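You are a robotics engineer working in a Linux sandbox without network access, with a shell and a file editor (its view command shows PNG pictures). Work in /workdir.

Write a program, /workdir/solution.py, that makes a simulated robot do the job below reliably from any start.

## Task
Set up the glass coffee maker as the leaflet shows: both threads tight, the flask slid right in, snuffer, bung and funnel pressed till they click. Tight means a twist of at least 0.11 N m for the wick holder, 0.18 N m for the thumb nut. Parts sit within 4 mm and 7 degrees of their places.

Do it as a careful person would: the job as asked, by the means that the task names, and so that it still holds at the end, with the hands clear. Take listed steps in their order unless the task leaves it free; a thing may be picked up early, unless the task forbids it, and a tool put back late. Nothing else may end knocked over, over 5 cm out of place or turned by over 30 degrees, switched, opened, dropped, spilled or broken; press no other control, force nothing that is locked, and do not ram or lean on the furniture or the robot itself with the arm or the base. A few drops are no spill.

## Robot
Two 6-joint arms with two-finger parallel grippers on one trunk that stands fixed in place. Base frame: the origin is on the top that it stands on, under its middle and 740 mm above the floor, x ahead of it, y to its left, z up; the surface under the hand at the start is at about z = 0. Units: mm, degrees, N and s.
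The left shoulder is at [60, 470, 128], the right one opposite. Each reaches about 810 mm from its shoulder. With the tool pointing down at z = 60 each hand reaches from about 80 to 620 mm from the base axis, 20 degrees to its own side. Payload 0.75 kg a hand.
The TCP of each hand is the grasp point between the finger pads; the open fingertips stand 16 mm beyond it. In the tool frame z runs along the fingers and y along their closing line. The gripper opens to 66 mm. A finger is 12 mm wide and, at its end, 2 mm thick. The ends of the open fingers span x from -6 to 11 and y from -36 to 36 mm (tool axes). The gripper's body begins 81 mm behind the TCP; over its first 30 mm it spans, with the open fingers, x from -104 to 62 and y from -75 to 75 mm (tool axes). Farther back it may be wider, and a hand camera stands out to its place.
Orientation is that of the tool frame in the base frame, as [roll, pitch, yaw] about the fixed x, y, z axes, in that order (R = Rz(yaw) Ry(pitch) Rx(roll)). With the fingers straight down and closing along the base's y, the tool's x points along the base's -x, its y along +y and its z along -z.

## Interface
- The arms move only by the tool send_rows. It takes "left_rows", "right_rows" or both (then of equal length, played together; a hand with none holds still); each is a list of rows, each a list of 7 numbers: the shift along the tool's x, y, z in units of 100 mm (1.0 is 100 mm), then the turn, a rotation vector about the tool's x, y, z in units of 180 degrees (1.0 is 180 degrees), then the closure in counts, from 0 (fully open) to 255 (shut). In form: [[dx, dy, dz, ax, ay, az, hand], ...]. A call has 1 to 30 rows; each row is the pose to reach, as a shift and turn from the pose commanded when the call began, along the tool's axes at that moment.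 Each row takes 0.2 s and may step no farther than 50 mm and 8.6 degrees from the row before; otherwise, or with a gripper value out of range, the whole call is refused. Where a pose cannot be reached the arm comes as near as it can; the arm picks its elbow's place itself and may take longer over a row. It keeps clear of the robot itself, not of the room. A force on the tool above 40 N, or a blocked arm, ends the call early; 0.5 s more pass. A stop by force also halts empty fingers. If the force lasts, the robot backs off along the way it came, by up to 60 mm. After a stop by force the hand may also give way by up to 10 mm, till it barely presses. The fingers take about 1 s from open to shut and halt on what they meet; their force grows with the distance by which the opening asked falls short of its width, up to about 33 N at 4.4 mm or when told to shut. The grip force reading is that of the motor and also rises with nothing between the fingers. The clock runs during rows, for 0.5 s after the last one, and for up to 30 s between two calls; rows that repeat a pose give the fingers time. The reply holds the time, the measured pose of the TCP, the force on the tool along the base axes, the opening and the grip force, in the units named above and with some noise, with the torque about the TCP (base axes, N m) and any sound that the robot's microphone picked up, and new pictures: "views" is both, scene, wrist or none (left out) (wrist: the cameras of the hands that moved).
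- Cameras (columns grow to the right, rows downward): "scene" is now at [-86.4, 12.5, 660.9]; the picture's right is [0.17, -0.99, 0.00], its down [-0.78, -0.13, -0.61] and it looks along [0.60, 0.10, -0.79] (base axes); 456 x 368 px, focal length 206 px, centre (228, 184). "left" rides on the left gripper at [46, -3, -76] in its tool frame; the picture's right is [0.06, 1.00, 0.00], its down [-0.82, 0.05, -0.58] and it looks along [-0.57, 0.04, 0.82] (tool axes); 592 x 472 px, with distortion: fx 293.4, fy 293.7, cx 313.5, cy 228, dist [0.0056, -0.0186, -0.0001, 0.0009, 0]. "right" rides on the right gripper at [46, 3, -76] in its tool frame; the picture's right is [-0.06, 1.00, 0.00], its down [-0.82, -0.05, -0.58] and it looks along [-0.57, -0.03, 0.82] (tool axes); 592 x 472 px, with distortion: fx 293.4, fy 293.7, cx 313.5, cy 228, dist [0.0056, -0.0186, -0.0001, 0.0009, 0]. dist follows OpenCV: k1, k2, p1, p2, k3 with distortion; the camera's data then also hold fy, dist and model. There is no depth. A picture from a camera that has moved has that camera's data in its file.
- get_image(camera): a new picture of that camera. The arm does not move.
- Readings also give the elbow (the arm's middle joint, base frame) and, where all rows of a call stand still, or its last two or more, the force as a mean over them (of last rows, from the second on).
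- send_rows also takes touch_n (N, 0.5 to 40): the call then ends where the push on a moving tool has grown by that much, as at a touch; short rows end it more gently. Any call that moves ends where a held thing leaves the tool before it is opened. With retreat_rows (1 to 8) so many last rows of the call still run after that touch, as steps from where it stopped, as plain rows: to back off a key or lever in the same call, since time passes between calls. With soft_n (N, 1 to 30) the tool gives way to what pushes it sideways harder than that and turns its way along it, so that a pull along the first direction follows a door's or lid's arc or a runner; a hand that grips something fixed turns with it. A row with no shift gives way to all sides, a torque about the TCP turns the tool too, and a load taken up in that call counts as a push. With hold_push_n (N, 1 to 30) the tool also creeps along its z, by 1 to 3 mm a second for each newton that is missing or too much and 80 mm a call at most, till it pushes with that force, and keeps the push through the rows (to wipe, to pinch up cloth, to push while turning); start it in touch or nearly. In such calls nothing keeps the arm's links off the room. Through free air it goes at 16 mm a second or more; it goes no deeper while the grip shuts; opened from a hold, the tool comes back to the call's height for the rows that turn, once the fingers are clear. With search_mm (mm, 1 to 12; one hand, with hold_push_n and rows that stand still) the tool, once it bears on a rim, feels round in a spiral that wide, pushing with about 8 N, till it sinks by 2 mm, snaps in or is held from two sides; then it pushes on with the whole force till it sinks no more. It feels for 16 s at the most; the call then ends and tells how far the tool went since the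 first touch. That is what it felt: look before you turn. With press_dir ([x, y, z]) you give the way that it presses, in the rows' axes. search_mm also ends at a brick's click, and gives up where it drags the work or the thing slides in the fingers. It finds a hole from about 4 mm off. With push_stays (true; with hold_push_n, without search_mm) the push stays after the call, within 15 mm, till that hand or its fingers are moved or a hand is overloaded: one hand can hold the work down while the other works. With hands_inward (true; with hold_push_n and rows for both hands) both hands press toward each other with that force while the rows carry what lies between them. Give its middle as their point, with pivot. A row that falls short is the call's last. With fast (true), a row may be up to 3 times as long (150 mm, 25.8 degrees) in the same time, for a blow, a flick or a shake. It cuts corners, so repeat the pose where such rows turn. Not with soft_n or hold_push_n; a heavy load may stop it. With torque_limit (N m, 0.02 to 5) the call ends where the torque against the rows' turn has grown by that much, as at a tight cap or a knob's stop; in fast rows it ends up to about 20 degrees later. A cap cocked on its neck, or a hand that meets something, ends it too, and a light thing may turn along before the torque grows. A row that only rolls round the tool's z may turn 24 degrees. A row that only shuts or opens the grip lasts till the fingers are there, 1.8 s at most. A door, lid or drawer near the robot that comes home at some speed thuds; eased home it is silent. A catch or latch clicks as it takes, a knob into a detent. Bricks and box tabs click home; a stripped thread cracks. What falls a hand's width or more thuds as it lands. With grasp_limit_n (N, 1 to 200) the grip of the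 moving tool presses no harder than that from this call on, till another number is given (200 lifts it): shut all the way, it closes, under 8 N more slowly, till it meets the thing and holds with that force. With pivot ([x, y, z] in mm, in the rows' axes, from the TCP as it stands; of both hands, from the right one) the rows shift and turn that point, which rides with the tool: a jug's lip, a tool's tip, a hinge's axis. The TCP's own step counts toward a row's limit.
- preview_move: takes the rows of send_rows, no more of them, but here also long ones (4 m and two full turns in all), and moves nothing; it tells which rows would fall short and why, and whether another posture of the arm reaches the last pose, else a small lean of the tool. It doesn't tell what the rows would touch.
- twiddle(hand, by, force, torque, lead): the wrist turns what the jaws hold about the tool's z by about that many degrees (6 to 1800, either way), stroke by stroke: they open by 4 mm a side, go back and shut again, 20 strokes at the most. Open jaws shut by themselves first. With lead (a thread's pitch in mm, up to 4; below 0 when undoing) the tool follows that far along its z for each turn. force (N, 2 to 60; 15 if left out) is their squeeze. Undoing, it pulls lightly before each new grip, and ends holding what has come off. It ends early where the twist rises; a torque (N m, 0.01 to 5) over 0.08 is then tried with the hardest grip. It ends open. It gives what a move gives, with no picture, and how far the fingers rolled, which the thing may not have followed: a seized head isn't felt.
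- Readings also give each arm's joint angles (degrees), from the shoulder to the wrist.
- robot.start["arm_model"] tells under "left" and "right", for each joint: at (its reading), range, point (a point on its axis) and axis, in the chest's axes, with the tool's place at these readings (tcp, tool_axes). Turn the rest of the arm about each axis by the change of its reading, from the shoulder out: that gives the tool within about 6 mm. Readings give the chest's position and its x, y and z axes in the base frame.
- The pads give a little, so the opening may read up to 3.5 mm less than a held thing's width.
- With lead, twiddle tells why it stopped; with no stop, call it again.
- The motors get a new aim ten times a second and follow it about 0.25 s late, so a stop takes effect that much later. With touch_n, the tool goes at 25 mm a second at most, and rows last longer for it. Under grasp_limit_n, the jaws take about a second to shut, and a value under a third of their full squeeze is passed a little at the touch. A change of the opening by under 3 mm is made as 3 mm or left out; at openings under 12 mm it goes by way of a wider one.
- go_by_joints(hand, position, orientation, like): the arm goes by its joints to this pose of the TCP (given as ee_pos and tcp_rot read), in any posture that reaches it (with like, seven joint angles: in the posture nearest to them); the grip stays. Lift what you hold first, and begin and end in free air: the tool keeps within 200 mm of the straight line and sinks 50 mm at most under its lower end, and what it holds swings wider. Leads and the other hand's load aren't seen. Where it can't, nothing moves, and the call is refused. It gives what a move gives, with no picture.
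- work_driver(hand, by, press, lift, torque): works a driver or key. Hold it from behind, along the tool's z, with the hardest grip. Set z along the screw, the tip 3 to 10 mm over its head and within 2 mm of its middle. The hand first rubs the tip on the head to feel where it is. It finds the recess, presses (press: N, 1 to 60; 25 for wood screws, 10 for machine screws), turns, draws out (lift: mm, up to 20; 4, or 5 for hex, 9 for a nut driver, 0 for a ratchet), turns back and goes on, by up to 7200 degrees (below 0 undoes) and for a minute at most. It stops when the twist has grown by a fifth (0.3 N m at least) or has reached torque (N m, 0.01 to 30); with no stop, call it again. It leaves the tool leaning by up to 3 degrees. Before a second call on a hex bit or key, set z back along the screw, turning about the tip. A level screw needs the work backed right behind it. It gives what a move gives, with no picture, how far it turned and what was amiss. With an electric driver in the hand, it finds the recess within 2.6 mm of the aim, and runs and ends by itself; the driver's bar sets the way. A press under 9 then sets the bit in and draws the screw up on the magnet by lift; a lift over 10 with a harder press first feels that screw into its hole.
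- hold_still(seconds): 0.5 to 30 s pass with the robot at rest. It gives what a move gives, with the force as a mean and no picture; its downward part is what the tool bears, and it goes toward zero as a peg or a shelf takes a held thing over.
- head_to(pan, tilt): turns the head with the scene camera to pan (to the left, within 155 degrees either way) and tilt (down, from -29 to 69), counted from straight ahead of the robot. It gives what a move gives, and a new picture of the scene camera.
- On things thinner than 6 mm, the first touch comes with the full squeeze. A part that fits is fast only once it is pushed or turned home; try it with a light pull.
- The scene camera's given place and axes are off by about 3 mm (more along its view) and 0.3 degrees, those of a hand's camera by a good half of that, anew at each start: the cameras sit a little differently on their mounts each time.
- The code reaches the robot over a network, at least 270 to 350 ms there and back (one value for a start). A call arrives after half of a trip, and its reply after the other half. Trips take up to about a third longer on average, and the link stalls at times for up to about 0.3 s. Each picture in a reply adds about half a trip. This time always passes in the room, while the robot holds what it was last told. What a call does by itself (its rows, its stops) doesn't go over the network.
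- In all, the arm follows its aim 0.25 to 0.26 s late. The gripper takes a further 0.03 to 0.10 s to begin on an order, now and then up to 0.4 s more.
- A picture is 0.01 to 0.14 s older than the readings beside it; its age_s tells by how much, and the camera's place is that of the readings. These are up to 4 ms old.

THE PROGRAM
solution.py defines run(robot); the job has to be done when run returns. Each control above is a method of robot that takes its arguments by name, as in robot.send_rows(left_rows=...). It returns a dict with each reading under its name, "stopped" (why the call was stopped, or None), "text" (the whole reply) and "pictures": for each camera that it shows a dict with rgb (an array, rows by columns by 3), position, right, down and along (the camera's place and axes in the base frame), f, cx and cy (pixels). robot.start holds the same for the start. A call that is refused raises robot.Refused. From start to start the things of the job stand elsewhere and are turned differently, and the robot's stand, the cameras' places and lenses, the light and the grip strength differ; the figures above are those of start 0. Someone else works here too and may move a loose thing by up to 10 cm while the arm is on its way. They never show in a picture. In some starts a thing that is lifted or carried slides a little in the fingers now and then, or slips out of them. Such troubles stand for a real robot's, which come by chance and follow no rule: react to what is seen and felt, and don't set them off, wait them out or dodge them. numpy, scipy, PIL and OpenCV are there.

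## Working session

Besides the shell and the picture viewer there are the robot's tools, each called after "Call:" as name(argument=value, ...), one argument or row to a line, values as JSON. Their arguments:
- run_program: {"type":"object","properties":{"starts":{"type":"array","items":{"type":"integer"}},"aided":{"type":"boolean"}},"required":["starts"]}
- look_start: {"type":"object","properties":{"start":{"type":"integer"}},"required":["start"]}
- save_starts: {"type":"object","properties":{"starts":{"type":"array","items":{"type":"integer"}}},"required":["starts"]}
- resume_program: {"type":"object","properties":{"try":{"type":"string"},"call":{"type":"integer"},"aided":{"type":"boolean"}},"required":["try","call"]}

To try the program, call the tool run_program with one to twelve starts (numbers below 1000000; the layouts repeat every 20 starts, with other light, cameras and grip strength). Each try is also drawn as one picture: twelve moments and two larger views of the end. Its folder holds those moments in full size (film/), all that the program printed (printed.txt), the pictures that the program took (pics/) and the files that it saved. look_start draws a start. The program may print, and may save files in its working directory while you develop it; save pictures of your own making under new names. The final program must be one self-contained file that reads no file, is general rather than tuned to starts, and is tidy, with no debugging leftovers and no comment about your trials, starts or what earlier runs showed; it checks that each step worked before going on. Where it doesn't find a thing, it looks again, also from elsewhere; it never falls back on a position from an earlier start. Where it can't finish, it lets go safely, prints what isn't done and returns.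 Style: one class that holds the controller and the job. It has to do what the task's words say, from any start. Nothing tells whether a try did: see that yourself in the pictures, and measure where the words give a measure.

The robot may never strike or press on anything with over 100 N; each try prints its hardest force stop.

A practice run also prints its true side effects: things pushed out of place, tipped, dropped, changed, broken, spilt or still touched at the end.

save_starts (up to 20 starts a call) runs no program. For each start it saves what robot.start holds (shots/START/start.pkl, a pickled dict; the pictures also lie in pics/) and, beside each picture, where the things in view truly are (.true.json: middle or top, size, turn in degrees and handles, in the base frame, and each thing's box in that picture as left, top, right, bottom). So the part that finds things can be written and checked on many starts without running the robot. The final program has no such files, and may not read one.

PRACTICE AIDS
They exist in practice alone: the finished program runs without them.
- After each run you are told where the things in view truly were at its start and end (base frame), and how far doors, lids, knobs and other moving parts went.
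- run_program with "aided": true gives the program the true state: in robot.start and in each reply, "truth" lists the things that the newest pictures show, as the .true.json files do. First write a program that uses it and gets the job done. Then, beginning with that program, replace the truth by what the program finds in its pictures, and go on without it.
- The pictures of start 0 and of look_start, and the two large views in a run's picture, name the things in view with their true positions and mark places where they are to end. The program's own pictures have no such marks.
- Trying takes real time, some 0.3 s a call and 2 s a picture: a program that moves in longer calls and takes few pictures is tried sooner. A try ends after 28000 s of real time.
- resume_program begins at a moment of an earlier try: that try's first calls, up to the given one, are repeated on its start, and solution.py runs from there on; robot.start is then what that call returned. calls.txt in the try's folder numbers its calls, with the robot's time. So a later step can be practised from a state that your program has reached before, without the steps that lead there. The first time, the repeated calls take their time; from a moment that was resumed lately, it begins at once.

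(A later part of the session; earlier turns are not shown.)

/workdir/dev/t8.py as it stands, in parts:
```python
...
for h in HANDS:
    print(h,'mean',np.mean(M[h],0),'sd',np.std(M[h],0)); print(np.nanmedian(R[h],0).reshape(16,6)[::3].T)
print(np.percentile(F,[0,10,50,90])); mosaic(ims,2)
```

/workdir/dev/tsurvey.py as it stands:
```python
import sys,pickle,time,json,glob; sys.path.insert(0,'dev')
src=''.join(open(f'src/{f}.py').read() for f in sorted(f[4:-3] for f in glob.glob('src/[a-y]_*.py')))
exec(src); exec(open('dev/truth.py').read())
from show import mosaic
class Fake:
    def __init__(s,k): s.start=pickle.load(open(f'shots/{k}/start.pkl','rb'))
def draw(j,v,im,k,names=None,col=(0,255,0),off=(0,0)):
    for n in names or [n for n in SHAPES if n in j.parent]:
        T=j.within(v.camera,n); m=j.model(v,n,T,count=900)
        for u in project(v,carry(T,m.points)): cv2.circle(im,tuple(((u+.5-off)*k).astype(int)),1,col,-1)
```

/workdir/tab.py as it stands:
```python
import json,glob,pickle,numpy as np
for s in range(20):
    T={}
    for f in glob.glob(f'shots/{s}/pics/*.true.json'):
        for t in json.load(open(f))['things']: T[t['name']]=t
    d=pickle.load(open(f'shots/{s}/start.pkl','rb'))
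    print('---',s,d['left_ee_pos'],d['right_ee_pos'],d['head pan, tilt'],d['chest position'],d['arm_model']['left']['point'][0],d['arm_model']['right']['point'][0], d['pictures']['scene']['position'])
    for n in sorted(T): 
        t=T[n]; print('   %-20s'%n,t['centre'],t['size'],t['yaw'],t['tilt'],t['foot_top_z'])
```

View /workdir/start0/pics/000_scene.png

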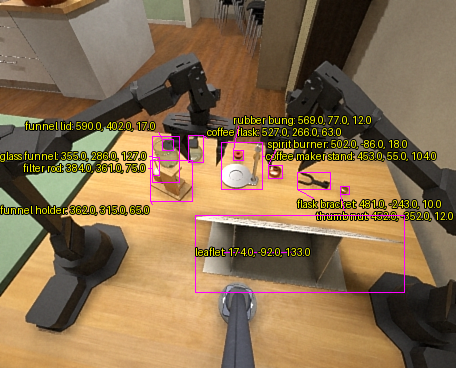

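```bash
cd /workdir; ls runs | tail -20; ls runs/037_start1; cat dev/phys0.py | head -150; du -sh runs shots; df -h . | tail -1
```

```text
022_start1
023_start1
024_start1
025_start1
026_start1
027_start1
028_start1
029_start1
030_start1
031_start1
032_start1
033_start1
036_start1
036_start17
036_start20
036_start9
037_start1
037_start17
037_start20
037_start9
calls.txt
film
film.png
looks.pkl
pics
printed.txt
solution.py


import pickle, time, os
np.set_printoptions(precision=2,suppress=True,linewidth=200)
TN={'coffee maker stand':STAND,'spirit burner':BURNER,'wick holder':WICK,'snuffer cap':SNUFFER,'flask bracket':BRACKET,'thumb nut':NUT,'coffee flask':FLASK,'rubber bung':BUNG,'glass funnel':FUNNEL,'filter rod':ROD,'funnel lid':LID,'funnel holder':RACK,'leaflet':LEAFLET}
CAL={'left':([.6,-.43,.7,-1.67,-.76,3.62],[0,-.01,-.04,-.16,-.11,0],[-.2,1.07,.6],[.09,.09,.02]),'right':([1.26,.6,-.97,-3.88,2.31,-.18],[0,-.05,-.03,-.22,-.47,0],[3.24,1.26,-3.72],[-.24,.11,.04])}
class Job:
    def __init__(self,robot):
        self.robot=robot; self.shoulder={'left':np.array([60.,470,128]),'right':np.array([60.,-470,128])}
        self.read_tool={};self.joints={};self.gap={};self.order={};self.slack={h:np.zeros(6) for h in HANDS};self.closure={h:0 for h in HANDS}
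        self.random=np.random.default_rng(0); self.walls=[(np.array([0,-1.]),660)]; self.parent={}; self.base={}; self.truth={}; self.log=[]
        self.read(robot.start); self.take()
        for h in HANDS: self.resync(h)
    def take(self):
        for t in self.reply.get('truth',[]):
            n=TN[t['name']]; self.truth[n]=t
            if self.parent.get(n) is None:
                self.parent[n]=None; T=shift(*t['centre'][:2],t['foot_top_z'][0])@spin(Z,t['yaw'])
                self.base[n]=T@shift(15,0,0) if n==STAND else T
    def forget_drift(self,h,d):
        if h=='left':
            self.take(); r=dict(self.reply); r['order']=dict(self.order); r['slack']=dict(self.slack); r['parent']=dict(self.parent); self.log.append(r)
    def true_links(self,h,q):
        o,f,s,b=map(np.array,CAL[h]); return shift(self.shoulder[h]+s)@nudge([0,0,0,*b])@links(np.zeros(3),q+o+f*own_weight(q))
    def tool_at(self,h,q): return self.true_links(h,q)[...,6,:,:]
    def solve(self,h,T):
        o,f,s,b=map(np.array,CAL[h]); q=inverse(np.zeros(3),inv(shift(self.shoulder[h]+s)@nudge([0,0,0,*b]))@T)-o; return q-f*own_weight(q)
    def pose(self,n):
        if n in HANDS: return self.tool_at(n,self.joints[n])
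        return self.base[n] if self.parent[n] is None else self.pose(self.parent[n])@self.base[n]
    def within(self,a,b): return inv(self.pose(a))@self.pose(b)
    def held(self,h): return next((n for n,p in self.parent.items() if p==h),None)
    def attach(self,n,p):
        T=self.pose(n); self.parent[n]=p; self.base[n]=T if p is None else inv(self.pose(p))@T
    def say(self,h,tag,*names):
        r=self.reply; T=self.pose(h); odd=[l for l in r['text'].split('\n') if not l.startswith(('left_','right_','clock','chest','head','truth','left joints','right joints','taken','right hand'[:0]+'~'))]
        print(f"{tag} t{r['clock']}",(T@PAD)[:3,3].round(1),'F',r.get(h+'_mean force',r[h+'_force']),'M',r[h+'_torque'],'g',r[h+'_finger_gap'],r[h+'_finger_force'],*[f"{n}{self.truth[n]['centre']} y{self.truth[n]['yaw']} t{self.truth[n]['tilt']}" for n in names],*odd)
    n0=0
    def pic(self,c):
        r=self.robot.get_image(camera=c); self.reply={**self.reply,**r}; self.forget_drift('left',0)
    def grip(self,h,c,**o):
        self.closure[h]=c; self.send(h,self.order[h][None],**o)
    def best(self,h,point,tilt,way,gap=66,ignore=(),headings=np.arange(-180,180,10.)):
        T=hand_pose(np.array(point,float),headings,tilt); out=[]
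        for t in T:
            q=self.solve(h,np.array([shift(0,0,u)@t@shift(0,0,-b) for u,b in way])); out.append(min(joint_room(q).min(),30)+min(self.clearance(h,q,gap,ignore).min(),20)*3-0.03*np.abs(q[:,[3,5]]).max())
        k=np.argmax(out); print('  best',headings[k],round(out[k],1),self.solve(h,T[k]).round(0)); return T[k]
    def pick(self,h,n,z,tilt,gap=66,up=70,at=(0,0),**kw):
        for k in range(3):
            p=(self.pose(n)@[*at,z,1])[:3]
            if k and norm(p-p0)<3: break
            p0=p; T=self.best(h,p,tilt,[(0,0),(0,25),(0,50),(up,0)],gap,[n],**({'headings':kw['rel']+heading_of(self.pose(n))} if 'rel' in kw else kw))
            self.closure[h]=int(255*(1-gap/66)); assert self.travel(h,T@shift(0,0,-50),views='wrist')
        self.glide(h,T@shift(0,0,-5)); self.settle(h,T,T[:3,2]); self.say(h,'at '+n,n)
        self.grip(h,255,views='wrist'); self.say(h,'shut',n); self.attach(n,h); self.base[n][1,3]=0 if at==(0,0) else self.base[n][1,3]
        self.glide(h,shift(0,0,up)@T,views='both'); self.say(h,'lifted',n); print('   expected',self.pose(n)[:3,3])
        return T
    def servo(self,h,n,goal,xy,k=2):
        for i in range(k):
            self.settle(h,goal,-UP); self.pic(h); self.say(h,'servo',n)
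            e=np.r_[np.array(xy)-self.truth[n]['centre'][:2],0]
            goal=shift((self.pose(h)[:3,3]-goal[:3,3])*[1,1,0]+e)@goal
            if norm(e)<0.6: break
        self.settle(h,goal,-UP); return goal
    def lower(self,h,goal,step=2,**o):
        self.send(h,self.orders_for(h,self.solve(h,np.concatenate([line(self.pose(h),goal,step,2),[goal,goal]]))),**o)
    def push(self,h,F,tip=np.array([0,0,8.]),n=5,**o):
        q=self.joints[h]; end=q+self.slack[h]-SAG*own_weight(q)+self.bearing(h,q,np.array(F,float),tip)
        self.send(h,np.vstack([np.linspace(self.order[h],end,n+1)[1:],end,end,end]),**o)
    def roll(self,h,a,step=8,**o):
        n=int(abs(a)/step)+1; self.send(h,self.order[h]+np.outer(np.r_[np.arange(1,n+1)/n,1],[0,0,0,0,0,a]),**o)
    def swing(self,h,c,h0,h1,tilt,F=0,step=6,**o):
        path=self.solve(h,hand_pose(np.array(c,float),np.r_[np.linspace(h0,h1,int(abs(h1-h0)/step)+2),h1],tilt))
        self.send(h,self.orders_for(h,path)+self.bearing(h,path,-F*UP,np.array([0,0,8.])),**o)
    def odd(self): return [l for l in self.reply['text'].split('\n') if not l.startswith(('left_','right_','clock','chest','head','truth','left joints','right joints','taken','right hand'[:0]+'~'))]
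    def leave(self,h,n,gap,back=50,*names):
        self.push(h,[0,0,0],n=2); self.grip(h,int(255*(1-gap/66)),views='wrist'); self.attach(n,None); self.take()
        self.glide(h,self.pose(h)@shift(0,0,-back),views='both'); self.say(h,'left',n,*names)
    def dev(self,h): print('    dev',self.order[h]+SAG*own_weight(self.joints[h])-self.joints[h],'q',self.joints[h])
    def save(self):
        pickle.dump(self.log,open('log.pkl','wb')); pickle.dump({k:getattr(self,k) for k in('order','slack','closure','parent','base','truth')}|{'n0':len(self.log)+self.n0},open('state.pkl','wb'))
    def load(self,run): self.__dict__.update(pickle.load(open(f'/workdir/runs/{run}/state.pkl','rb'))); self.take()
895M	runs
185M	shots
/dev/vda        252G  3.0G   79G   4% /
```

```bash
cd /workdir; for i in 2 3 4 9 10 11 12 14 15 16; do echo "#### e$i"; cat dev/e$i.py; done | cut -c1-330
```

```text
#### e2

def run(robot):
    j=Job(robot); D=[]
    try:
        j.travel('left',hand_pose([300,380,300],0,0))
        h='right'; j.travel(h,hand_pose([330,-120,150],50,0)); rng=np.random.default_rng(1)
        def go(tag,orders):
            j.send(h,np.array(orders)); D.append((tag,np.array(orders),j.joints[h].copy(),j.reply[h+'_force'],j.reply[h+'_torque'],j.reply['clock']))
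        o=j.order[h].copy(); c=o.copy()
        for k in range(2):
            for s in [1]*9+[-1]*18+[1]*9:
                o=o+s*0.17*np.array([1,1,1,.4,.4,1]); go('ramp',[o,o])
        for k in range(50):
            o=c+rng.uniform(-1,1,6)*[1,1.2,1.2,.6,.6,1]; go('step',[o,o])
        for k in range(3):
            j.call('hold_still',seconds=2); D.append(('wait',o[None],j.joints[h].copy(),j.reply[h+'_force'],j.reply[h+'_torque'],j.reply['clock']))
        for k in range(24):
            o=c+rng.uniform(-1,1,6)*1.0; A=np.linspace(1.9,.7,10)*(-1)**np.arange(10)
            go('dither%d'%(k%2),[o+a*FRICTION for a in np.repeat(A,1+k%2)]+[o,o])
        for k in range(16):
            o=c+rng.uniform(-1,1,6)*.5
            go('uni',[o-1.5,o-2,o-2,o-1.4,o-.9,o-.5,o-.2,o,o])
    finally: pickle.dump(D,open('D.pkl','wb'))
#### e3

def run(robot):
    j=Job(robot); h='right'; j.load('015_start1'); j.n0=142; c=np.array([218.4,2.4,43.]); t=-10; j.resync(h); j.closure[h]=255
    P=lambda a: hand_pose(c,a,t)@shift(0,0,-8)
    try:
        j.grip(h,int(255*(1-42/66)))
        j.swing(h,c,40,130,t,step=6); j.resync(h); j.settle(h,P(130),-UP,within=.7); j.pic(h); j.grip(h,255,views='wrist'); j.say(h,'shut',WICK); j.push(h,[0,0,-25],np.array([0,0,8.]),n=3)
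        a=130
        for k in range(30):
            j.swing(h,c,a,a-2.5,t,25,views='wrist' if k%2 else 'none'); a-=2.5; r=j.reply
            print('a %.1f d5 %.2f'%(a,j.order[h][5]-j.joints[h][5]),r['right_torque'][2],r['right_force'][2],r['right_finger_gap'],[j.truth[n]['yaw'] for n in(WICK,BURNER,STAND)] if k%2 else '',*j.odd())
        j.say(h,'end',WICK,BURNER)
    finally: j.save()
#### e4

def run(robot):
    j=Job(robot); h='right'; j.load('018_start1')
    try:
        j.leave(h,BRACKET,36,50,STAND)
        j.pick(h,NUT,18,0,46)
        post=(j.pose(STAND)@POST)[:3,3]; print(post)
        T=j.best(h,post+[0,0,196+18],0,[(0,0),(20,0),(50,0)],28,[NUT,BRACKET,STAND])
        assert j.travel(h,shift(0,0,45)@T,views='both'); j.glide(h,shift(0,0,18)@T); G=j.servo(h,NUT,shift(0,0,15)@T,post[:2]+[.3,0])
        for d in (6,10,14):
            j.lower(h,shift(0,0,-d)@G,views='wrist'); j.say(h,'down',NUT)
        j.push(h,[0,0,-4]); j.roll(h,90,views='wrist'); j.say(h,'roll',NUT,STAND); j.push(h,[0,0,0]); j.dev(h)
        for k in range(3):
            j.call('twiddle',hand=h,by=360,force=15,torque=0.25,lead=1.0); j.pic(h); j.say(h,'twiddle',NUT,STAND,BRACKET); print(j.joints[h])
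    finally: j.save()
#### e9

def run(robot):
    j=Job(robot); h='right'; j.load('024_start1'); j.resync(h); j.resync('left'); j.closure['left']=255
    def rep(tag):
        r=j.reply; print(tag,'  %.0f'%(j.joints[h][5]),r['right_torque'][2],r['right_force'],r['right_finger_gap'],r['right_finger_force'],[j.truth[n]['yaw'] for n in(NUT,STAND)],j.truth[NUT]['centre'],*[l for l in j.odd() if 'allow' not in l])
    try:
        for t in (.1,.15,.2,.25,.3,.4,.6,1.0):
            j.call('twiddle',hand=h,by=60,force=30,torque=t,lead=1.0); txt=[l for l in j.odd() if 'allow' not in l]; j.pic(h); rep('tw %.2f'%t); print(txt)
    finally: j.save()
#### e10

def run(robot):
    j=Job(robot); h='left'; j.load('024_start1')
    try:
        j.travel('right',hand_pose([330,-200,260],90,35),views='both')
        S=j.pose(STAND); a=heading_of(S); u=S[:3,0]
        j.glide(h,shift(0,60,90)@j.pose(h))
        T=j.pick(h,FLASK,120,0,66,up=90,headings=np.array([a,a-20]))
        c=(S@[.7,0,184.6+10+4,1])[:3]
        T=hand_pose(c+70*u,a,0); print(j.solve(h,T),j.solve(h,shift(-70*u)@T))
        assert j.travel(h,T,views='both'); j.settle(h,T,-u); j.pic(h); j.say(h,'before',FLASK,STAND,BRACKET)
        e=np.r_[(c+70*u)[:2]-j.truth[FLASK]['centre'][:2],184.6+4-j.truth[FLASK]['foot_top_z'][0]-110.2]; T=shift(e)@j.pose(h); j.settle(h,T,-u)
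        for d in (20,35,45,50,55,60,64,67,70,73,76):
            j.lower(h,shift(-d*u)@T,step=3,views='both' if d in(20,50,70) else 'wrist'); j.say(h,'in %d'%d,FLASK,STAND)
        j.pic('right')
        j.lower(h,shift(-72*u-6*UP)@T,views='wrist'); j.say(h,'down',FLASK,STAND)
        j.leave(h,FLASK,66,60,STAND,BRACKET); j.pic('right'); print(j.truth[FLASK],j.truth[BRACKET])
    finally: j.save()
#### e11

def run(robot):
    j=Job(robot); h='left'; j.load('027_start1')
    try:
        S=j.pose(FLASK); c=S[:3,3]*[1,1,0]
        T=j.pick(h,BUNG,20,0,60,up=70)
        T=j.best(h,c+[0,0,202+6],0,[(0,0),(20,0),(45,0)],44,[BUNG,FLASK])
        assert j.travel(h,shift(0,0,40)@T,views='both'); j.glide(h,shift(0,0,22)@T); G=j.servo(h,BUNG,shift(0,0,19)@T,c[:2]); j.pic('right')
        for d in (6,10,14,18,21):
            j.lower(h,shift(0,0,-d)@G,views='wrist'); j.say(h,'down',BUNG,FLASK)
        for F in (5,10,15,20,25,30):
            j.push(h,[0,0,-F],views='wrist'); j.say(h,'push%d'%F,BUNG,FLASK); print(j.truth[BUNG]['foot_top_z'])
            if 'heard' in j.reply['text']: break
        j.leave(h,BUNG,60,50,FLASK,STAND); print(j.truth[BUNG]); j.pic('right')
        p=(j.pose(FUNNEL)@[0,0,119.5,1])[:3]
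        for hh in HANDS:
            for t in (-80,-70,-60,60,70,80,90):
                print(hh,t,end=''); j.best(hh,p,t,[(0,0),(0,25),(0,60),(60,0),(125,0)],38,[FUNNEL])
    finally: j.save()
#### e12

def run(robot):
    j=Job(robot); h='left'; j.load('028_start1')
    try:
        c=j.pose(BUNG)[:3,3]*[1,1,0]
        p=(j.pose(FUNNEL)@[0,0,120.5,1])[:3]; t=-72
        j.closure[h]=int(255*(1-40/66))
        print(j.travel('right',hand_pose(p+[60,-130,10],115,85)@spin(Z,0),views='both'))
        T=j.best(h,p,t,[(0,0),(0,25),(0,60),(60,0),(125,0)],38,[FUNNEL])
        for tt in (-90,-80,-72,-65,-60,60,65,72,80):
            q=j.solve(h,hand_pose(p,30 if tt<0 else -150,tt))[None]; print(tt,j.clearance(h,q,28,[FUNNEL]),j.clearance(h,q,32,[RACK,ROD]),j.clearance(h,q,40,[RACK,ROD]))
        assert j.travel(h,T@shift(0,0,-60),views='wrist')
        for d in (30,15,5):
            j.glide(h,T@shift(0,0,-d),views='wrist'); j.say(h,'near',FUNNEL,RACK)
        j.settle(h,T,T[:3,2]); j.pic(h); j.pic('right'); j.say(h,'at',FUNNEL,RACK)
        j.grip(h,255,views='wrist'); j.say(h,'shut',FUNNEL,RACK); j.attach(FUNNEL,h); j.pic('right')
        for d in (10,40,80,125):
            j.glide(h,shift(0,0,d)@T,step=5,views='wrist'); j.say(h,'up',FUNNEL,RACK)
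        j.pic('right'); j.travel('right',hand_pose([330,-170,270],110,75))
        T=j.best(h,c+[0,0,214+8.5],t,[(0,0),(0,40),(60,0),(120,0)],30,[FUNNEL,BUNG])
        assert j.travel(h,shift(0,0,135)@T,views='both'); j.glide(h,shift(0,0,122)@T); G=j.servo(h,FUNNEL,shift(0,0,118)@T,c[:2]); j.pic('right')
        for d in (4,8,14,30,60,90,105,112,116,119):
            j.lower(h,shift(0,0,-d)@G,step=3,views='wrist'); j.say(h,'down',FUNNEL,BUNG); print(j.truth[FUNNEL]['foot_top_z'])
        j.pic('right')
        for F in (5,10,15,20):
            j.push(h,[0,0,-F],views='wrist'); j.say(h,'push%d'%F,FUNNEL,BUNG); print(j.truth[FUNNEL]['foot_top_z'])
            if 'heard' in j.reply['text']: break
        j.pic('right')
    finally: j.save()
#### e14

def run(robot):
    j=Job(robot); h='left'; j.load('030_start1'); t0=time.time()
    try:
        c=j.pose(BUNG)[:3,3]*[1,1,0]
        j.closure['right']=0
        for hd in (140,50):
            print(j.travel('right',hand_pose(c+[0,0,245]-70*spin(Z,hd)[:3,0],hd,60),views='wrist'))
    finally: j.save()
#### e15

def run(robot):
    j=Job(robot); h='left'; j.load('031_start1'); t0=time.time()
    try:
        c=j.pose(BUNG)[:3,3]*[1,1,0]
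        print(j.travel('right',hand_pose(c+[0,0,265]-110*spin(Z,130)[:3,0],130,60)))
        tip=c+[-1,-6.3,219]
        G=shift(c+[0,0,219])@spin(X,2.5)@shift(-tip)@j.pose(h)
        j.glide(h,shift(0,0,6)@G); j.settle(h,G,-UP); j.pic('right'); j.pic(h); j.say(h,'over',FUNNEL,BUNG)
        for d in (4,8,14,30,60,90,105,112,116,119):
            j.lower(h,shift(0,0,-d)@G,step=3,**({'views':'wrist'} if d in(8,30,90,112,116,119) else {})); j.say(h,'down%d'%d,FUNNEL,BUNG); print(j.truth[FUNNEL]['foot_top_z'])
            if d in (14,90): j.pic('right')
        j.pic('right')
        for F in (5,10,15,20):
            j.push(h,[0,0,-F],views='wrist'); j.say(h,'push%d'%F,FUNNEL,BUNG); print(j.truth[FUNNEL]['foot_top_z'])
            if 'heard' in j.reply['text']: break
        j.pic('right')
        j.push(h,[0,0,0],n=2); j.grip(h,int(255*(1-24/66)),views='wrist'); j.attach(FUNNEL,None); j.take()
        j.glide(h,shift(0,0,40)@j.pose(h),views='both'); j.say(h,'left',FUNNEL,BUNG,STAND); j.pic('right')
    finally: j.save()
#### e16

def run(robot):
    j=Job(robot); h='left'; j.load('032_start1'); t0=time.time()
    try:
        c=j.pose(FUNNEL)[:3,3]*[1,1,0]
        T=j.pick(h,ROD,110,45,gap=36,up=60,headings=np.array([-60,-40,-20,0.]))
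        hd=heading_of(T)+180
        j.glide(h,shift(0,0,320)@T,step=15); G=hand_pose(c+[0,0,440],-70,45); j.glide(h,G,step=12,views='wrist')
        print(j.travel('right',hand_pose(c+[0,0,290]-110*spin(Z,130)[:3,0],130,60),views='wrist'))
        G=j.servo(h,ROD,hand_pose(c+[0,0,345],-70,45),c[:2]); j.pic('right')
        G=shift(3,0,0)@G; j.settle(h,G,-UP)
        for d in (8,14,20,26,32):
            j.lower(h,shift(0,0,-d)@G,step=2,views='wrist'); j.say(h,'down%d'%d,ROD,FUNNEL); print(j.truth[ROD]['foot_top_z'])
        j.pic('right')
        j.grip(h,int(255*(1-22/66)),views='wrist'); j.attach(ROD,None); j.take(); j.say(h,'open',ROD); j.pic('right'); print(j.truth[ROD])
        j.glide(h,shift(0,0,40)@j.pose(h),views='wrist')
        T=j.pick(h,LID,28,40,gap=46,up=60,headings=np.array([-80,-60,-40,-20,0.]))
        j.glide(h,shift(0,0,330)@T,step=15); G=hand_pose(c+[0,0,319+28+15],-70,40); j.glide(h,G,step=12,views='wrist')
        G=j.servo(h,LID,hand_pose(c+[0,0,319+28+4],-70,40),c[:2]); j.pic('right')
        G=shift(3,0,0)@G; j.settle(h,G,-UP)
        for d in (4,8,12):
            j.lower(h,shift(0,0,-d)@G,step=2,views='wrist'); j.say(h,'down%d'%d,LID,FUNNEL); print(j.truth[LID]['foot_top_z'])
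        j.pic('right')
        j.grip(h,int(255*(1-32/66)),views='wrist'); j.attach(LID,None); j.take(); j.say(h,'open',LID); j.pic('right'); print(j.truth[LID])
        j.glide(h,shift(0,0,40)@j.pose(h),views='both')
    finally: j.save()
```

```bash
cd /workdir; python3 tab.py | cut -c1-260 | head -30; cat runs/037_start1/printed.txt | cut -c1-200 | head -60
```

```text
--- 0 [258.0, 131.3, 297.3] [278.0, -75.7, 296.1] [9.7, 52.4] [0.1, 0.1, 127.9] [60.0, 470.0, -48.0] [60.0, -470.0, -48.0] [-86.4  12.5 660.9]
   coffee flask         [527.0, 266.0, 63.0] [80.0, 80.0, 126.0] 58.0 0 [0.0, 126.0]
   coffee maker stand   [453.0, 55.0, 104.0] [154.0, 124.0, 207.0] 81.0 0 [0.0, 207.0]
   filter rod           [384.0, 361.0, 75.0] [34.0, 34.0, 117.0] 69.0 0 [16.0, 133.0]
   flask bracket        [481.0, -243.0, 10.0] [116.0, 56.0, 20.0] 75.0 0 [0.0, 20.0]
   funnel holder        [362.0, 315.0, 65.0] [150.0, 80.0, 130.0] 69.0 0 [0.0, 130.0]
   funnel lid           [590.0, 402.0, 17.0] [74.0, 74.0, 34.0] 74.0 0 [0.0, 34.0]
   glass funnel         [355.0, 286.0, 127.0] [70.0, 70.0, 217.0] 69.0 0 [18.0, 235.0]
   leaflet              [174.0, -92.0, 133.0] [420.0, 193.0, 265.0] 92.0 0 [0.0, 265.0]
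   rubber bung          [569.0, 77.0, 12.0] [42.0, 42.0, 24.0] 67.0 0 [0.0, 24.0]
   snuffer cap          [588.0, -217.0, 9.0] [18.0, 18.0, 18.0] 84.0 0 [0.0, 18.0]
   spirit burner        [502.0, -86.0, 18.0] [52.0, 52.0, 36.0] 71.0 0 [0.0, 36.0]
   thumb nut            [452.0, -352.0, 12.0] [28.0, 28.0, 23.0] 68.0 0 [0.0, 23.0]
   wick holder          [579.0, -5.0, 14.0] [31.0, 31.0, 27.0] 120.0 0 [0.0, 27.0]
--- 1 [265.3, 115.7, 297.3] [303.7, -181.4, 297.3] [2.7, 58.2] [-0.0, -0.0, 128.1] [60.0, 470.0, -48.0] [60.0, -470.0, -48.0] [-91.4   3.3 653.7]
   coffee flask         [233.0, 204.0, 63.0] [80.0, 80.0, 126.0] 69.0 0 [0.0, 126.0]
   coffee maker stand   [221.0, -12.0, 104.0] [154.0, 124.0, 207.0] 94.0 0 [0.0, 207.0]
   filter rod           [100.0, 288.0, 75.0] [34.0, 34.0, 117.0] 57.0 0 [16.0, 133.0]
   flask bracket        [101.0, -177.0, 10.0] [116.0, 56.0, 20.0] 104.0 0 [0.0, 20.0]
   funnel holder        [70.0, 248.0, 65.0] [150.0, 80.0, 130.0] 57.0 0 [0.0, 130.0]
   funnel lid           [243.0, 323.0, 17.0] [74.0, 74.0, 34.0] 119.0 0 [0.0, 34.0]
   glass funnel         [56.0, 221.0, 127.0] [70.0, 70.0, 217.0] 57.0 0 [18.0, 235.0]
   rubber bung          [351.0, 95.0, 12.0] [42.0, 42.0, 24.0] 110.0 0 [0.0, 24.0]
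   snuffer cap          [257.0, -321.0, 9.0] [18.0, 18.0, 18.0] 61.0 0 [0.0, 18.0]
   spirit burner        [297.0, -221.0, 18.0] [52.0, 52.0, 36.0] 106.0 0 [0.0, 36.0]
   thumb nut            [168.0, -379.0, 12.0] [28.0, 28.0, 23.0] 70.0 0 [0.0, 23.0]
   wick holder          [354.0, 8.0, 14.0] [31.0, 31.0, 27.0] 67.0 0 [0.0, 27.0]
--- 2 [300.1, 468.7, 323.9] [311.5, -280.3, 323.8] [2.2, 53.7] [-0.1, -0.3, 127.9] [60.0, 470.0, -48.0] [60.0, -470.0, -48.0] [-86.7   2.8 659.2]
   coffee flask         [317.0, 217.0, 63.0] [80.0, 80.0, 126.0] 73.0 0 [0.0, 126.0]
   coffee maker stand   [163.0, -26.0, 104.0] [154.0, 124.0, 207.0] 71.0 0 [0.0, 207.0]
pid 5088 1798356313.3776302
  look 0 scene call 4 t9 wall 4
{'stand': 'err[ 2.   0.5 -1.3] tilt 0.0/0 yaw 0.3', 'burner': 'err[ 3.2  0.6 -0. ] tilt 0.0/0', 'bracket': 'err[ 0.3  2.3 -0. ] tilt 0.0/0 yaw -0.9', 'flask': 'err[ 2.8  0.8 -0.5] tilt 0.0/0', 'bung':
  look 1 left call 6 t21 wall 19
    stand        ok n400 fit0.66 ev43 chi1 d322 mv[ 5.4 -3.4  0.7 -1.  -1.2  2.6] err[ 1.3 -1.6 -1.3] tilt 0.0/0 yaw 2.0
    bung         ok n130 fit0.74 ev45 chi0 d369 mv[-4.9  3.  -1.3 -0.1  0.2  0.6] err[-1.2  2.  -0. ] tilt 0.0/0
    burner       ok n172 fit0.79 ev41 chi3 d400 mv[ 5.7 -1.3 -5.4 -0.6 -0.6  0.6] err[ 4.3  1.9 -0. ] tilt 0.0/0
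    flask        ok n41 fit0.53 ev4 chi0 d388 mv[-5.5 -1.3 -0.2 -0.1 -0.1  0.4] err[-0.4  0.3 -0.5] tilt 0.0/0
  look 2 left call 8 t26 wall 23
    stand        ok n46 fit0.93 ev8 chi0 d414 mv[ 1.8 -1.6 -2.1  0.  -0.3 -0. ] err[ 2.2 -0.6 -1.2] tilt 0.0/0 yaw 0.1
    lid          ok n151 fit0.81 ev50 chi0 d337 mv[-2.2 -1.1  1.8  0.2 -0.1 -0. ] err[ 2.2 -1.2  0. ] tilt 0.0/0
    flask        ok n219 fit0.61 ev17 chi2 d333 mv[ 1.1 -2.   0.2 -0.1  0.  -0.1] err[ 2.  -0.9 -0.4] tilt 0.0/0
  look 3 left call 10 t30 wall 26
    stand        ok n32 fit0.92 ev8 chi0 d422 mv[ 0.  -1.   0.5 -0.  -0.2  0.1] err[ 2.7 -0.3 -1.3] tilt 0.1/0 yaw -0.1
    lid          ok n133 fit0.96 ev53 chi0 d287 mv[-0.4  0.3  0.5  0.   0.1 -0. ] err[ 1.5 -1.   0. ] tilt 0.0/0
    bung         ok n82 fit0.82 ev30 chi1 d385 mv[ 0.7 -1.2 -2.6  0.1 -0.3  0.1] err[ 1.7 -0.4 -0.1] tilt 0.0/0
    flask        ok n400 fit0.64 ev35 chi1 d307 mv[ 0.1  0.4 -0.3  0.1  0.2 -0.1] err[ 2.1 -0.5 -0.5] tilt 0.1/0
  look 4 left call 12 t36 wall 29
    stand        ok n226 fit0.81 ev28 chi2 d325 mv[ 0.9  0.2 -2.1  0.4 -0.3 -0. ] err[ 2.6 -0.3 -1.2] tilt 0.1/0 yaw 0.0
    lid          ok n45 fit0.80 ev15 chi0 d393 mv[ 0.2  0.1  0.6  0.  -0.1 -0. ] err[ 1.7 -0.6  0.1] tilt 0.0/0
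    bung         ok n144 fit0.64 ev51 chi1 d292 mv[ 0.2  0.5 -1.5  1.2 -0.5 -0. ] err[ 1.7 -0.3 -0. ] tilt 0.0/0
  look 5 left call 15 t49 wall 36
    stand        ok n386 fit0.71 ev43 chi1 d217 mv[-0.2  0.3 -0.1 -0.3  0.1 -0.2] err[ 2.6 -0.6 -1.2] tilt 0.1/0 yaw -0.0
    bung         ok n139 fit0.69 ev36 chi2 d262 mv[-0.4  0.8 -0.   0.2 -0.6  0.2] err[ 1.6 -0.2 -0.1] tilt 0.0/0
    bracket      ok n68 fit0.78 ev9 chi1 d332 mv[-3.8 -2.5 -0.8  0.4  0.   0.6] err[ 2.5 -0.3 -0. ] tilt 0.1/0 yaw -0.3
  look 6 left call 17 t52 wall 38
    stand        ok n358 fit0.68 ev40 chi1 d217 mv[-0.   0.1  0.  -0.1  0.  -0.1] err[ 1.8 -0.6 -1.2] tilt 0.1/0 yaw -0.2
    bung         ok n142 fit0.68 ev36 chi0 d262 mv[ 0.   0.1  0.   0.2 -0.5  0. ] err[ 1.  -0.4 -0.1] tilt 0.1/0
    bracket      ok n112 fit0.74 ev14 chi2 d333 mv[-0.7  1.  -1.2  0.4  0.3  0.4] err[ 2.4 -0.5 -0.1] tilt 0.1/0 yaw -0.0
  look 7 left call 19 t54 wall 41
    stand        ok n322 fit0.71 ev36 chi1 d217 mv[-0.2  0.   0.3 -0.   0.1 -0.1] err[ 2.  -0.6 -1.1] tilt 0.1/0 yaw -0.3
    bung         ok n142 fit0.69 ev36 chi0 d262 mv[ 0.1 -0.   0.3  0.2 -0.5 -0. ] err[ 1.  -0.3 -0. ] tilt 0.1/0
    bracket      ok n127 fit0.72 ev16 chi2 d334 mv[-1.1  1.5 -1.3  0.4  0.3  0.2] err[ 2.3 -0.6 -0.2] tilt 0.2/0 yaw 0.1
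  look 8 left call 21 t57 wall 43
    stand        ok n301 fit0.68 ev32 chi0 d217 mv[-0.1  0.1  0.  -0.   0.1 -0.1] err[ 2.  -0.5 -1.1] tilt 0.1/0 yaw -0.3
    bung         ok n142 fit0.68 ev36 chi0 d262 mv[-0.2 -0.2  0.3  0.  -0.4 -0. ] err[ 1.  -0.3 -0. ] tilt 0.1/0
    bracket      ok n138 fit0.75 ev17 chi3 d334 mv[-1.3  1.6 -1.4  0.4  0.5  0.3] err[ 2.  -0.9 -0.4] tilt 0.3/0 yaw 0.2
left [ 0.82 -0.27  0.85 -1.85 -0.98  3.77] [0.36 0.37 0.4  0.16 0.31 0.27]
  look 9 right call 25 t73 wall 51
    stand        ok n342 fit0.57 ev34 chi4 d306 mv[22.9 18.6 14.6  2.8 -3.8 -3.4] err[ 1.1 -1.  -1. ] tilt 0.1/0 yaw -0.4
    bung         ok n143 fit0.74 ev46 chi28 d345 mv[-2.7  4.3 -0.5  0.3 -0.2  1.6] err[ 0.8 -0.7 -0.1] tilt 0.1/0
    burner       ok n167 fit0.80 ev42 chi17 d401 mv[ 4.8 -2.9 -2.8 -0.9 -0.3  0.6] err[ 1.6 -0.6 -0.1] tilt 0.1/0
    bracket      ok n255 fit0.72 ev35 chi7 d403 mv[-2.  -0.4 -1.1  0.3  0.4  0.1] err[ 0.4 -1.2 -0.4] tilt 0.3/0 yaw -0.0
  look 10 right call 27 t78 wall 55
    stand        ok n170 fit0.73 ev22 chi5 d317 mv[-2.5 -3.9  0.3  0.   0.1 -0. ] err[-0.6 -1.9 -1. ] tilt 0.1/0 yaw -0.9
    bung         ok n150 fit0.70 ev46 chi1 d294 mv[-0.3  0.5  0.   1.   0.3  0.1] err[-0.6 -2.5 -0. ] tilt 0.1/0
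    burner       ok n177 fit0.79 ev40 chi2 d391 mv[-0.6 -3.6 -4.3 -0.6  0.5 -0. ] err[-1.3 -2.1 -0.1] tilt 0.1/0
  look 11 right call 29 t85 wall 59
    stand        ok n37 fit0.60 ev1 chi0 d430 mv[ 0.7  0.6  0.2  0.1 -0.2  0. ] err[-0.7 -2.1 -1. ] tilt 0.1/0 yaw -1.0
    burner       ok n117 fit0.79 ev19 chi3 d304 mv[-0.5 -0.6 -0.5  1.   0.5  0. ] err[-1.6 -2.5 -0.1] tilt 0.0/0
    bracket      ok n21 fit0.87 ev3 chi3 d325 mv[ 0.1  0.7  1.7  0.4 -0.1  0.2] err[-2.4 -1.7 -0.3] tilt 0.3/0 yaw -0.3
  look 12 right call 31 t89 wall 62
    burner       ok n191 fit0.82 ev44 chi2 d360 mv[ 1.1  1.8 -1.9  0.7 -0.9 -0. ] err[-1.9 -2.5 -0.1] tilt 0.0/0
    bracket      ok n114 fit0.81 ev17 chi1 d332 mv[ 1.1  0.5 -0.9 -0.1 -0.1 -0.5] err[-2.8 -1.6 -0.3] tilt 0.3/0 yaw -0.5
  look 13 right call 33 t96 wall 66
    stand        ok n374 fit0.66 ev41 chi2 d215 mv[-0.1 -0.7 -0.4 -0.3  0.1  0.4] err[-1.3 -2.3 -1. ] tilt 0.2/0 yaw -1.0
    bung         ok n186 fit0.75 ev47 chi1 d266 mv[ 0.   0.5 -0.3  0.2 -0.4  0.1] err[-1.  -3.1  0. ] tilt 0.1/0
    bracket      ok n51 fit0.72 ev8 chi1 d325 mv[-0.1  0.6 -0.6  0.5  0.2 -0.2] err[-2.6 -1.6 -0.3] tilt 0.3/0 yaw -0.5
  look 14 right call 35 t98 wall 69
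    stand        ok n337 fit0.64 ev38 chi2 d215 mv[-0.4 -0.1  0.  -0.2  0.1  0.2] err[-1.2 -2.4 -1. ] tilt 0.2/0 yaw -1.0
```

```bash
cd /workdir; time python3 dev/t8.py "[((-1.2, 33, 16), (8, 0, 0)), ((-1.2, 33, 16), (-4.2, 0, -25)), ((8.24, 34, 16), (2.95, 6.5, -25))]"
```

```text
left mean [-0.06 -0.38  0.09 -0.03  0.01  0.01] sd [1.71 0.84 1.87 0.06 0.02 0.1 ]
[[-0.03 -0.02 -0.03 -0.03 -0.03 -0.05]
 [-0.02 -0.02 -0.03 -0.05 -0.07 -0.09]
 [ 0.76  0.01  0.01  0.03  0.04  0.04]
 [-0.02 -0.01 -0.01 -0.    0.    0.02]
 [ 0.02  0.02  0.01 -0.02 -0.03 -0.01]
 [-0.07 -0.02 -0.01  0.01  0.02  0.04]]
right mean [ 0.05  0.05  0.39  0.05  0.   -0.01] sd [1.69 1.15 1.53 0.06 0.02 0.09]
[[ 0.05  0.03  0.01  0.   -0.01 -0.02]
 [-0.02 -0.01 -0.02  0.    0.02  0.04]
 [ 0.04  0.    0.01  0.   -0.02 -0.01]
 [ 0.04  0.04  0.05  0.04  0.04  0.04]
 [ 0.02  0.03  0.06  0.08  0.12  0.12]
 [-0.74 -0.01 -0.02 -0.04 -0.04 -0.07]]
[0.76 0.86 0.92 0.96]
real	0m6.300s
user	0m11.511s
sys	0m0.223s
```

View /workdir/pics/a.png

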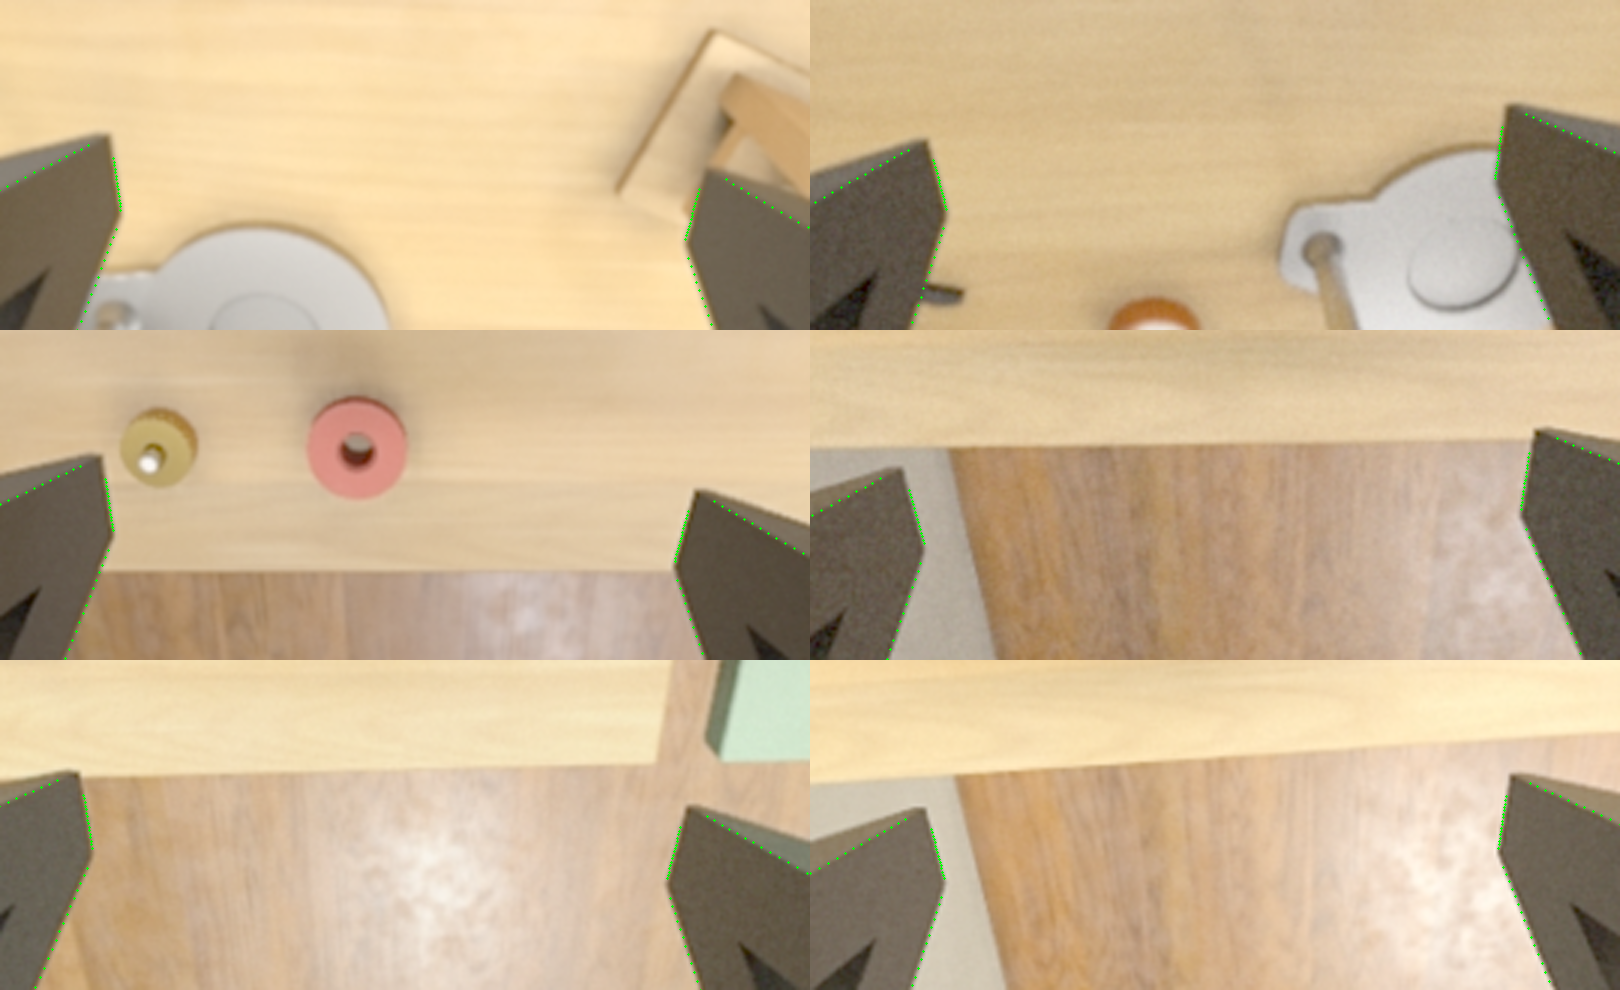

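```bash
cd /workdir; sed -i 's/reshape(16,6)\[::3\]/reshape(16,-1)[::3]/' dev/t8.py; python3 dev/t8.py "[((-1.2, 33, 16), (9.9, 0, 0)), ((-1.2, 33, 16), (-4.2, 0, -25)), ((8.7, 33, 16), (5.9, 0, -25)), ((8.7, 34, 16), (5.9, 3.5, -25))]"
```

```text
left mean [ 0.11 -0.4   0.23 -0.06  0.07  0.09] sd [1.6  0.83 1.89 0.05 0.03 0.06]
[[-0.06 -0.06 -0.07 -0.07 -0.08 -0.07]
 [-0.07 -0.08 -0.08 -0.09 -0.11 -0.12]
 [ 0.17  0.52 -0.14 -0.12 -0.12 -0.09]
 [ 0.05  0.23  0.38  0.52  0.68  0.83]
 [ 0.02  0.04  0.05  0.06  0.07  0.08]
 [ 0.11  0.11  0.11  0.09  0.09  0.09]
 [-0.17  0.    0.06  0.03  0.   -0.03]
 [-0.09 -0.25 -0.41 -0.55 -0.71 -0.86]]
right mean [ 0.21  0.06  0.54  0.07  0.07 -0.08] sd [1.6  1.15 1.53 0.07 0.03 0.08]
[[-0.   -0.02 -0.05 -0.06 -0.08 -0.09]
 [-0.13 -0.1  -0.1  -0.1  -0.07 -0.04]
 [ 0.15  0.04 -0.09 -0.04  0.    0.03]
 [ 0.04  0.22  0.38  0.53  0.69  0.83]
 [ 0.09  0.09  0.07  0.08  0.08  0.07]
 [ 0.07  0.08  0.1   0.12  0.14  0.14]
 [-0.16 -0.53  0.16  0.15  0.13  0.13]
 [-0.01 -0.19 -0.32 -0.47 -0.61 -0.78]]
[0.6  0.63 0.66 0.7 ]
```

```bash
cd /workdir; python3 dev/t8.py "[((-1.2, 33, 16), (9.9, 0, 0)), ((-1.2, 33, 16), (-4.2, 0, -25)), ((8.7, 34, 16), (5.9, 2.3, -25))]"; python3 dev/t8.py "[((-1.2, 33, 16), (9.9, 0, 0)), ((-1.2, 33, 16), (-4.2, 0, -25)), ((8.7, 34, 16), (5.9, 4.7, -25))]"
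```

```text
left mean [-0.24 -0.37  0.   -0.01  0.03  0.04] sd [1.73 0.84 1.8  0.02 0.04 0.05]
[[ 0.01  0.05  0.05  0.05  0.05  0.04]
 [ 0.2   0.18  0.16  0.14  0.13  0.11]
 [ 0.13  0.02 -0.04 -0.17 -0.29 -0.41]
 [-0.02 -0.07 -0.08 -0.05 -0.03 -0.03]
 [-0.17 -0.17 -0.17 -0.2  -0.19 -0.19]
 [-0.16 -0.11 -0.02  0.1   0.25  0.42]]
right mean [-0.08  0.03  0.32  0.02  0.02 -0.04] sd [1.64 1.17 1.59 0.04 0.04 0.05]
[[ 0.03  0.    0.   -0.02 -0.05 -0.07]
 [-0.11 -0.08 -0.08 -0.06 -0.06  0.  ]
 [ 0.03  0.1   0.17  0.34  0.27 -0.36]
 [ 0.03  0.04  0.03  0.05  0.03  0.02]
 [ 0.09  0.11  0.12  0.13  0.15  0.16]
 [ 0.09 -0.   -0.06 -0.18 -0.33  0.03]]
[0.53 0.57 0.6  0.64]
left mean [ 0.31 -0.38  0.28 -0.03 -0.07  0.08] sd [1.61 0.84 1.9  0.04 0.02 0.07]
[[-0.07 -0.09 -0.09 -0.1  -0.1  -0.1 ]
 [-0.17 -0.17 -0.18 -0.19 -0.22 -0.26]
 [-0.18 -0.06  0.03  0.14  0.24  0.33]
 [ 0.04  0.06  0.08  0.08  0.1   0.11]
 [ 0.17  0.17  0.17  0.16  0.16  0.15]
 [ 0.1   0.   -0.09 -0.19 -0.29 -0.4 ]]
right mean [ 0.39  0.04  0.59  0.04 -0.07 -0.07] sd [1.6  1.15 1.53 0.06 0.02 0.07]
[[-0.02 -0.05 -0.07 -0.09 -0.11 -0.12]
 [-0.17 -0.15 -0.15 -0.14 -0.13 -0.11]
 [-0.11 -0.01  0.08  0.18  0.3   0.4 ]
 [ 0.1   0.1   0.1   0.09  0.09  0.08]
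 [ 0.15  0.17  0.18  0.22  0.25  0.27]
 [ 0.15  0.05 -0.02 -0.11 -0.22 -0.31]]
[0.64 0.66 0.7  0.74]
```

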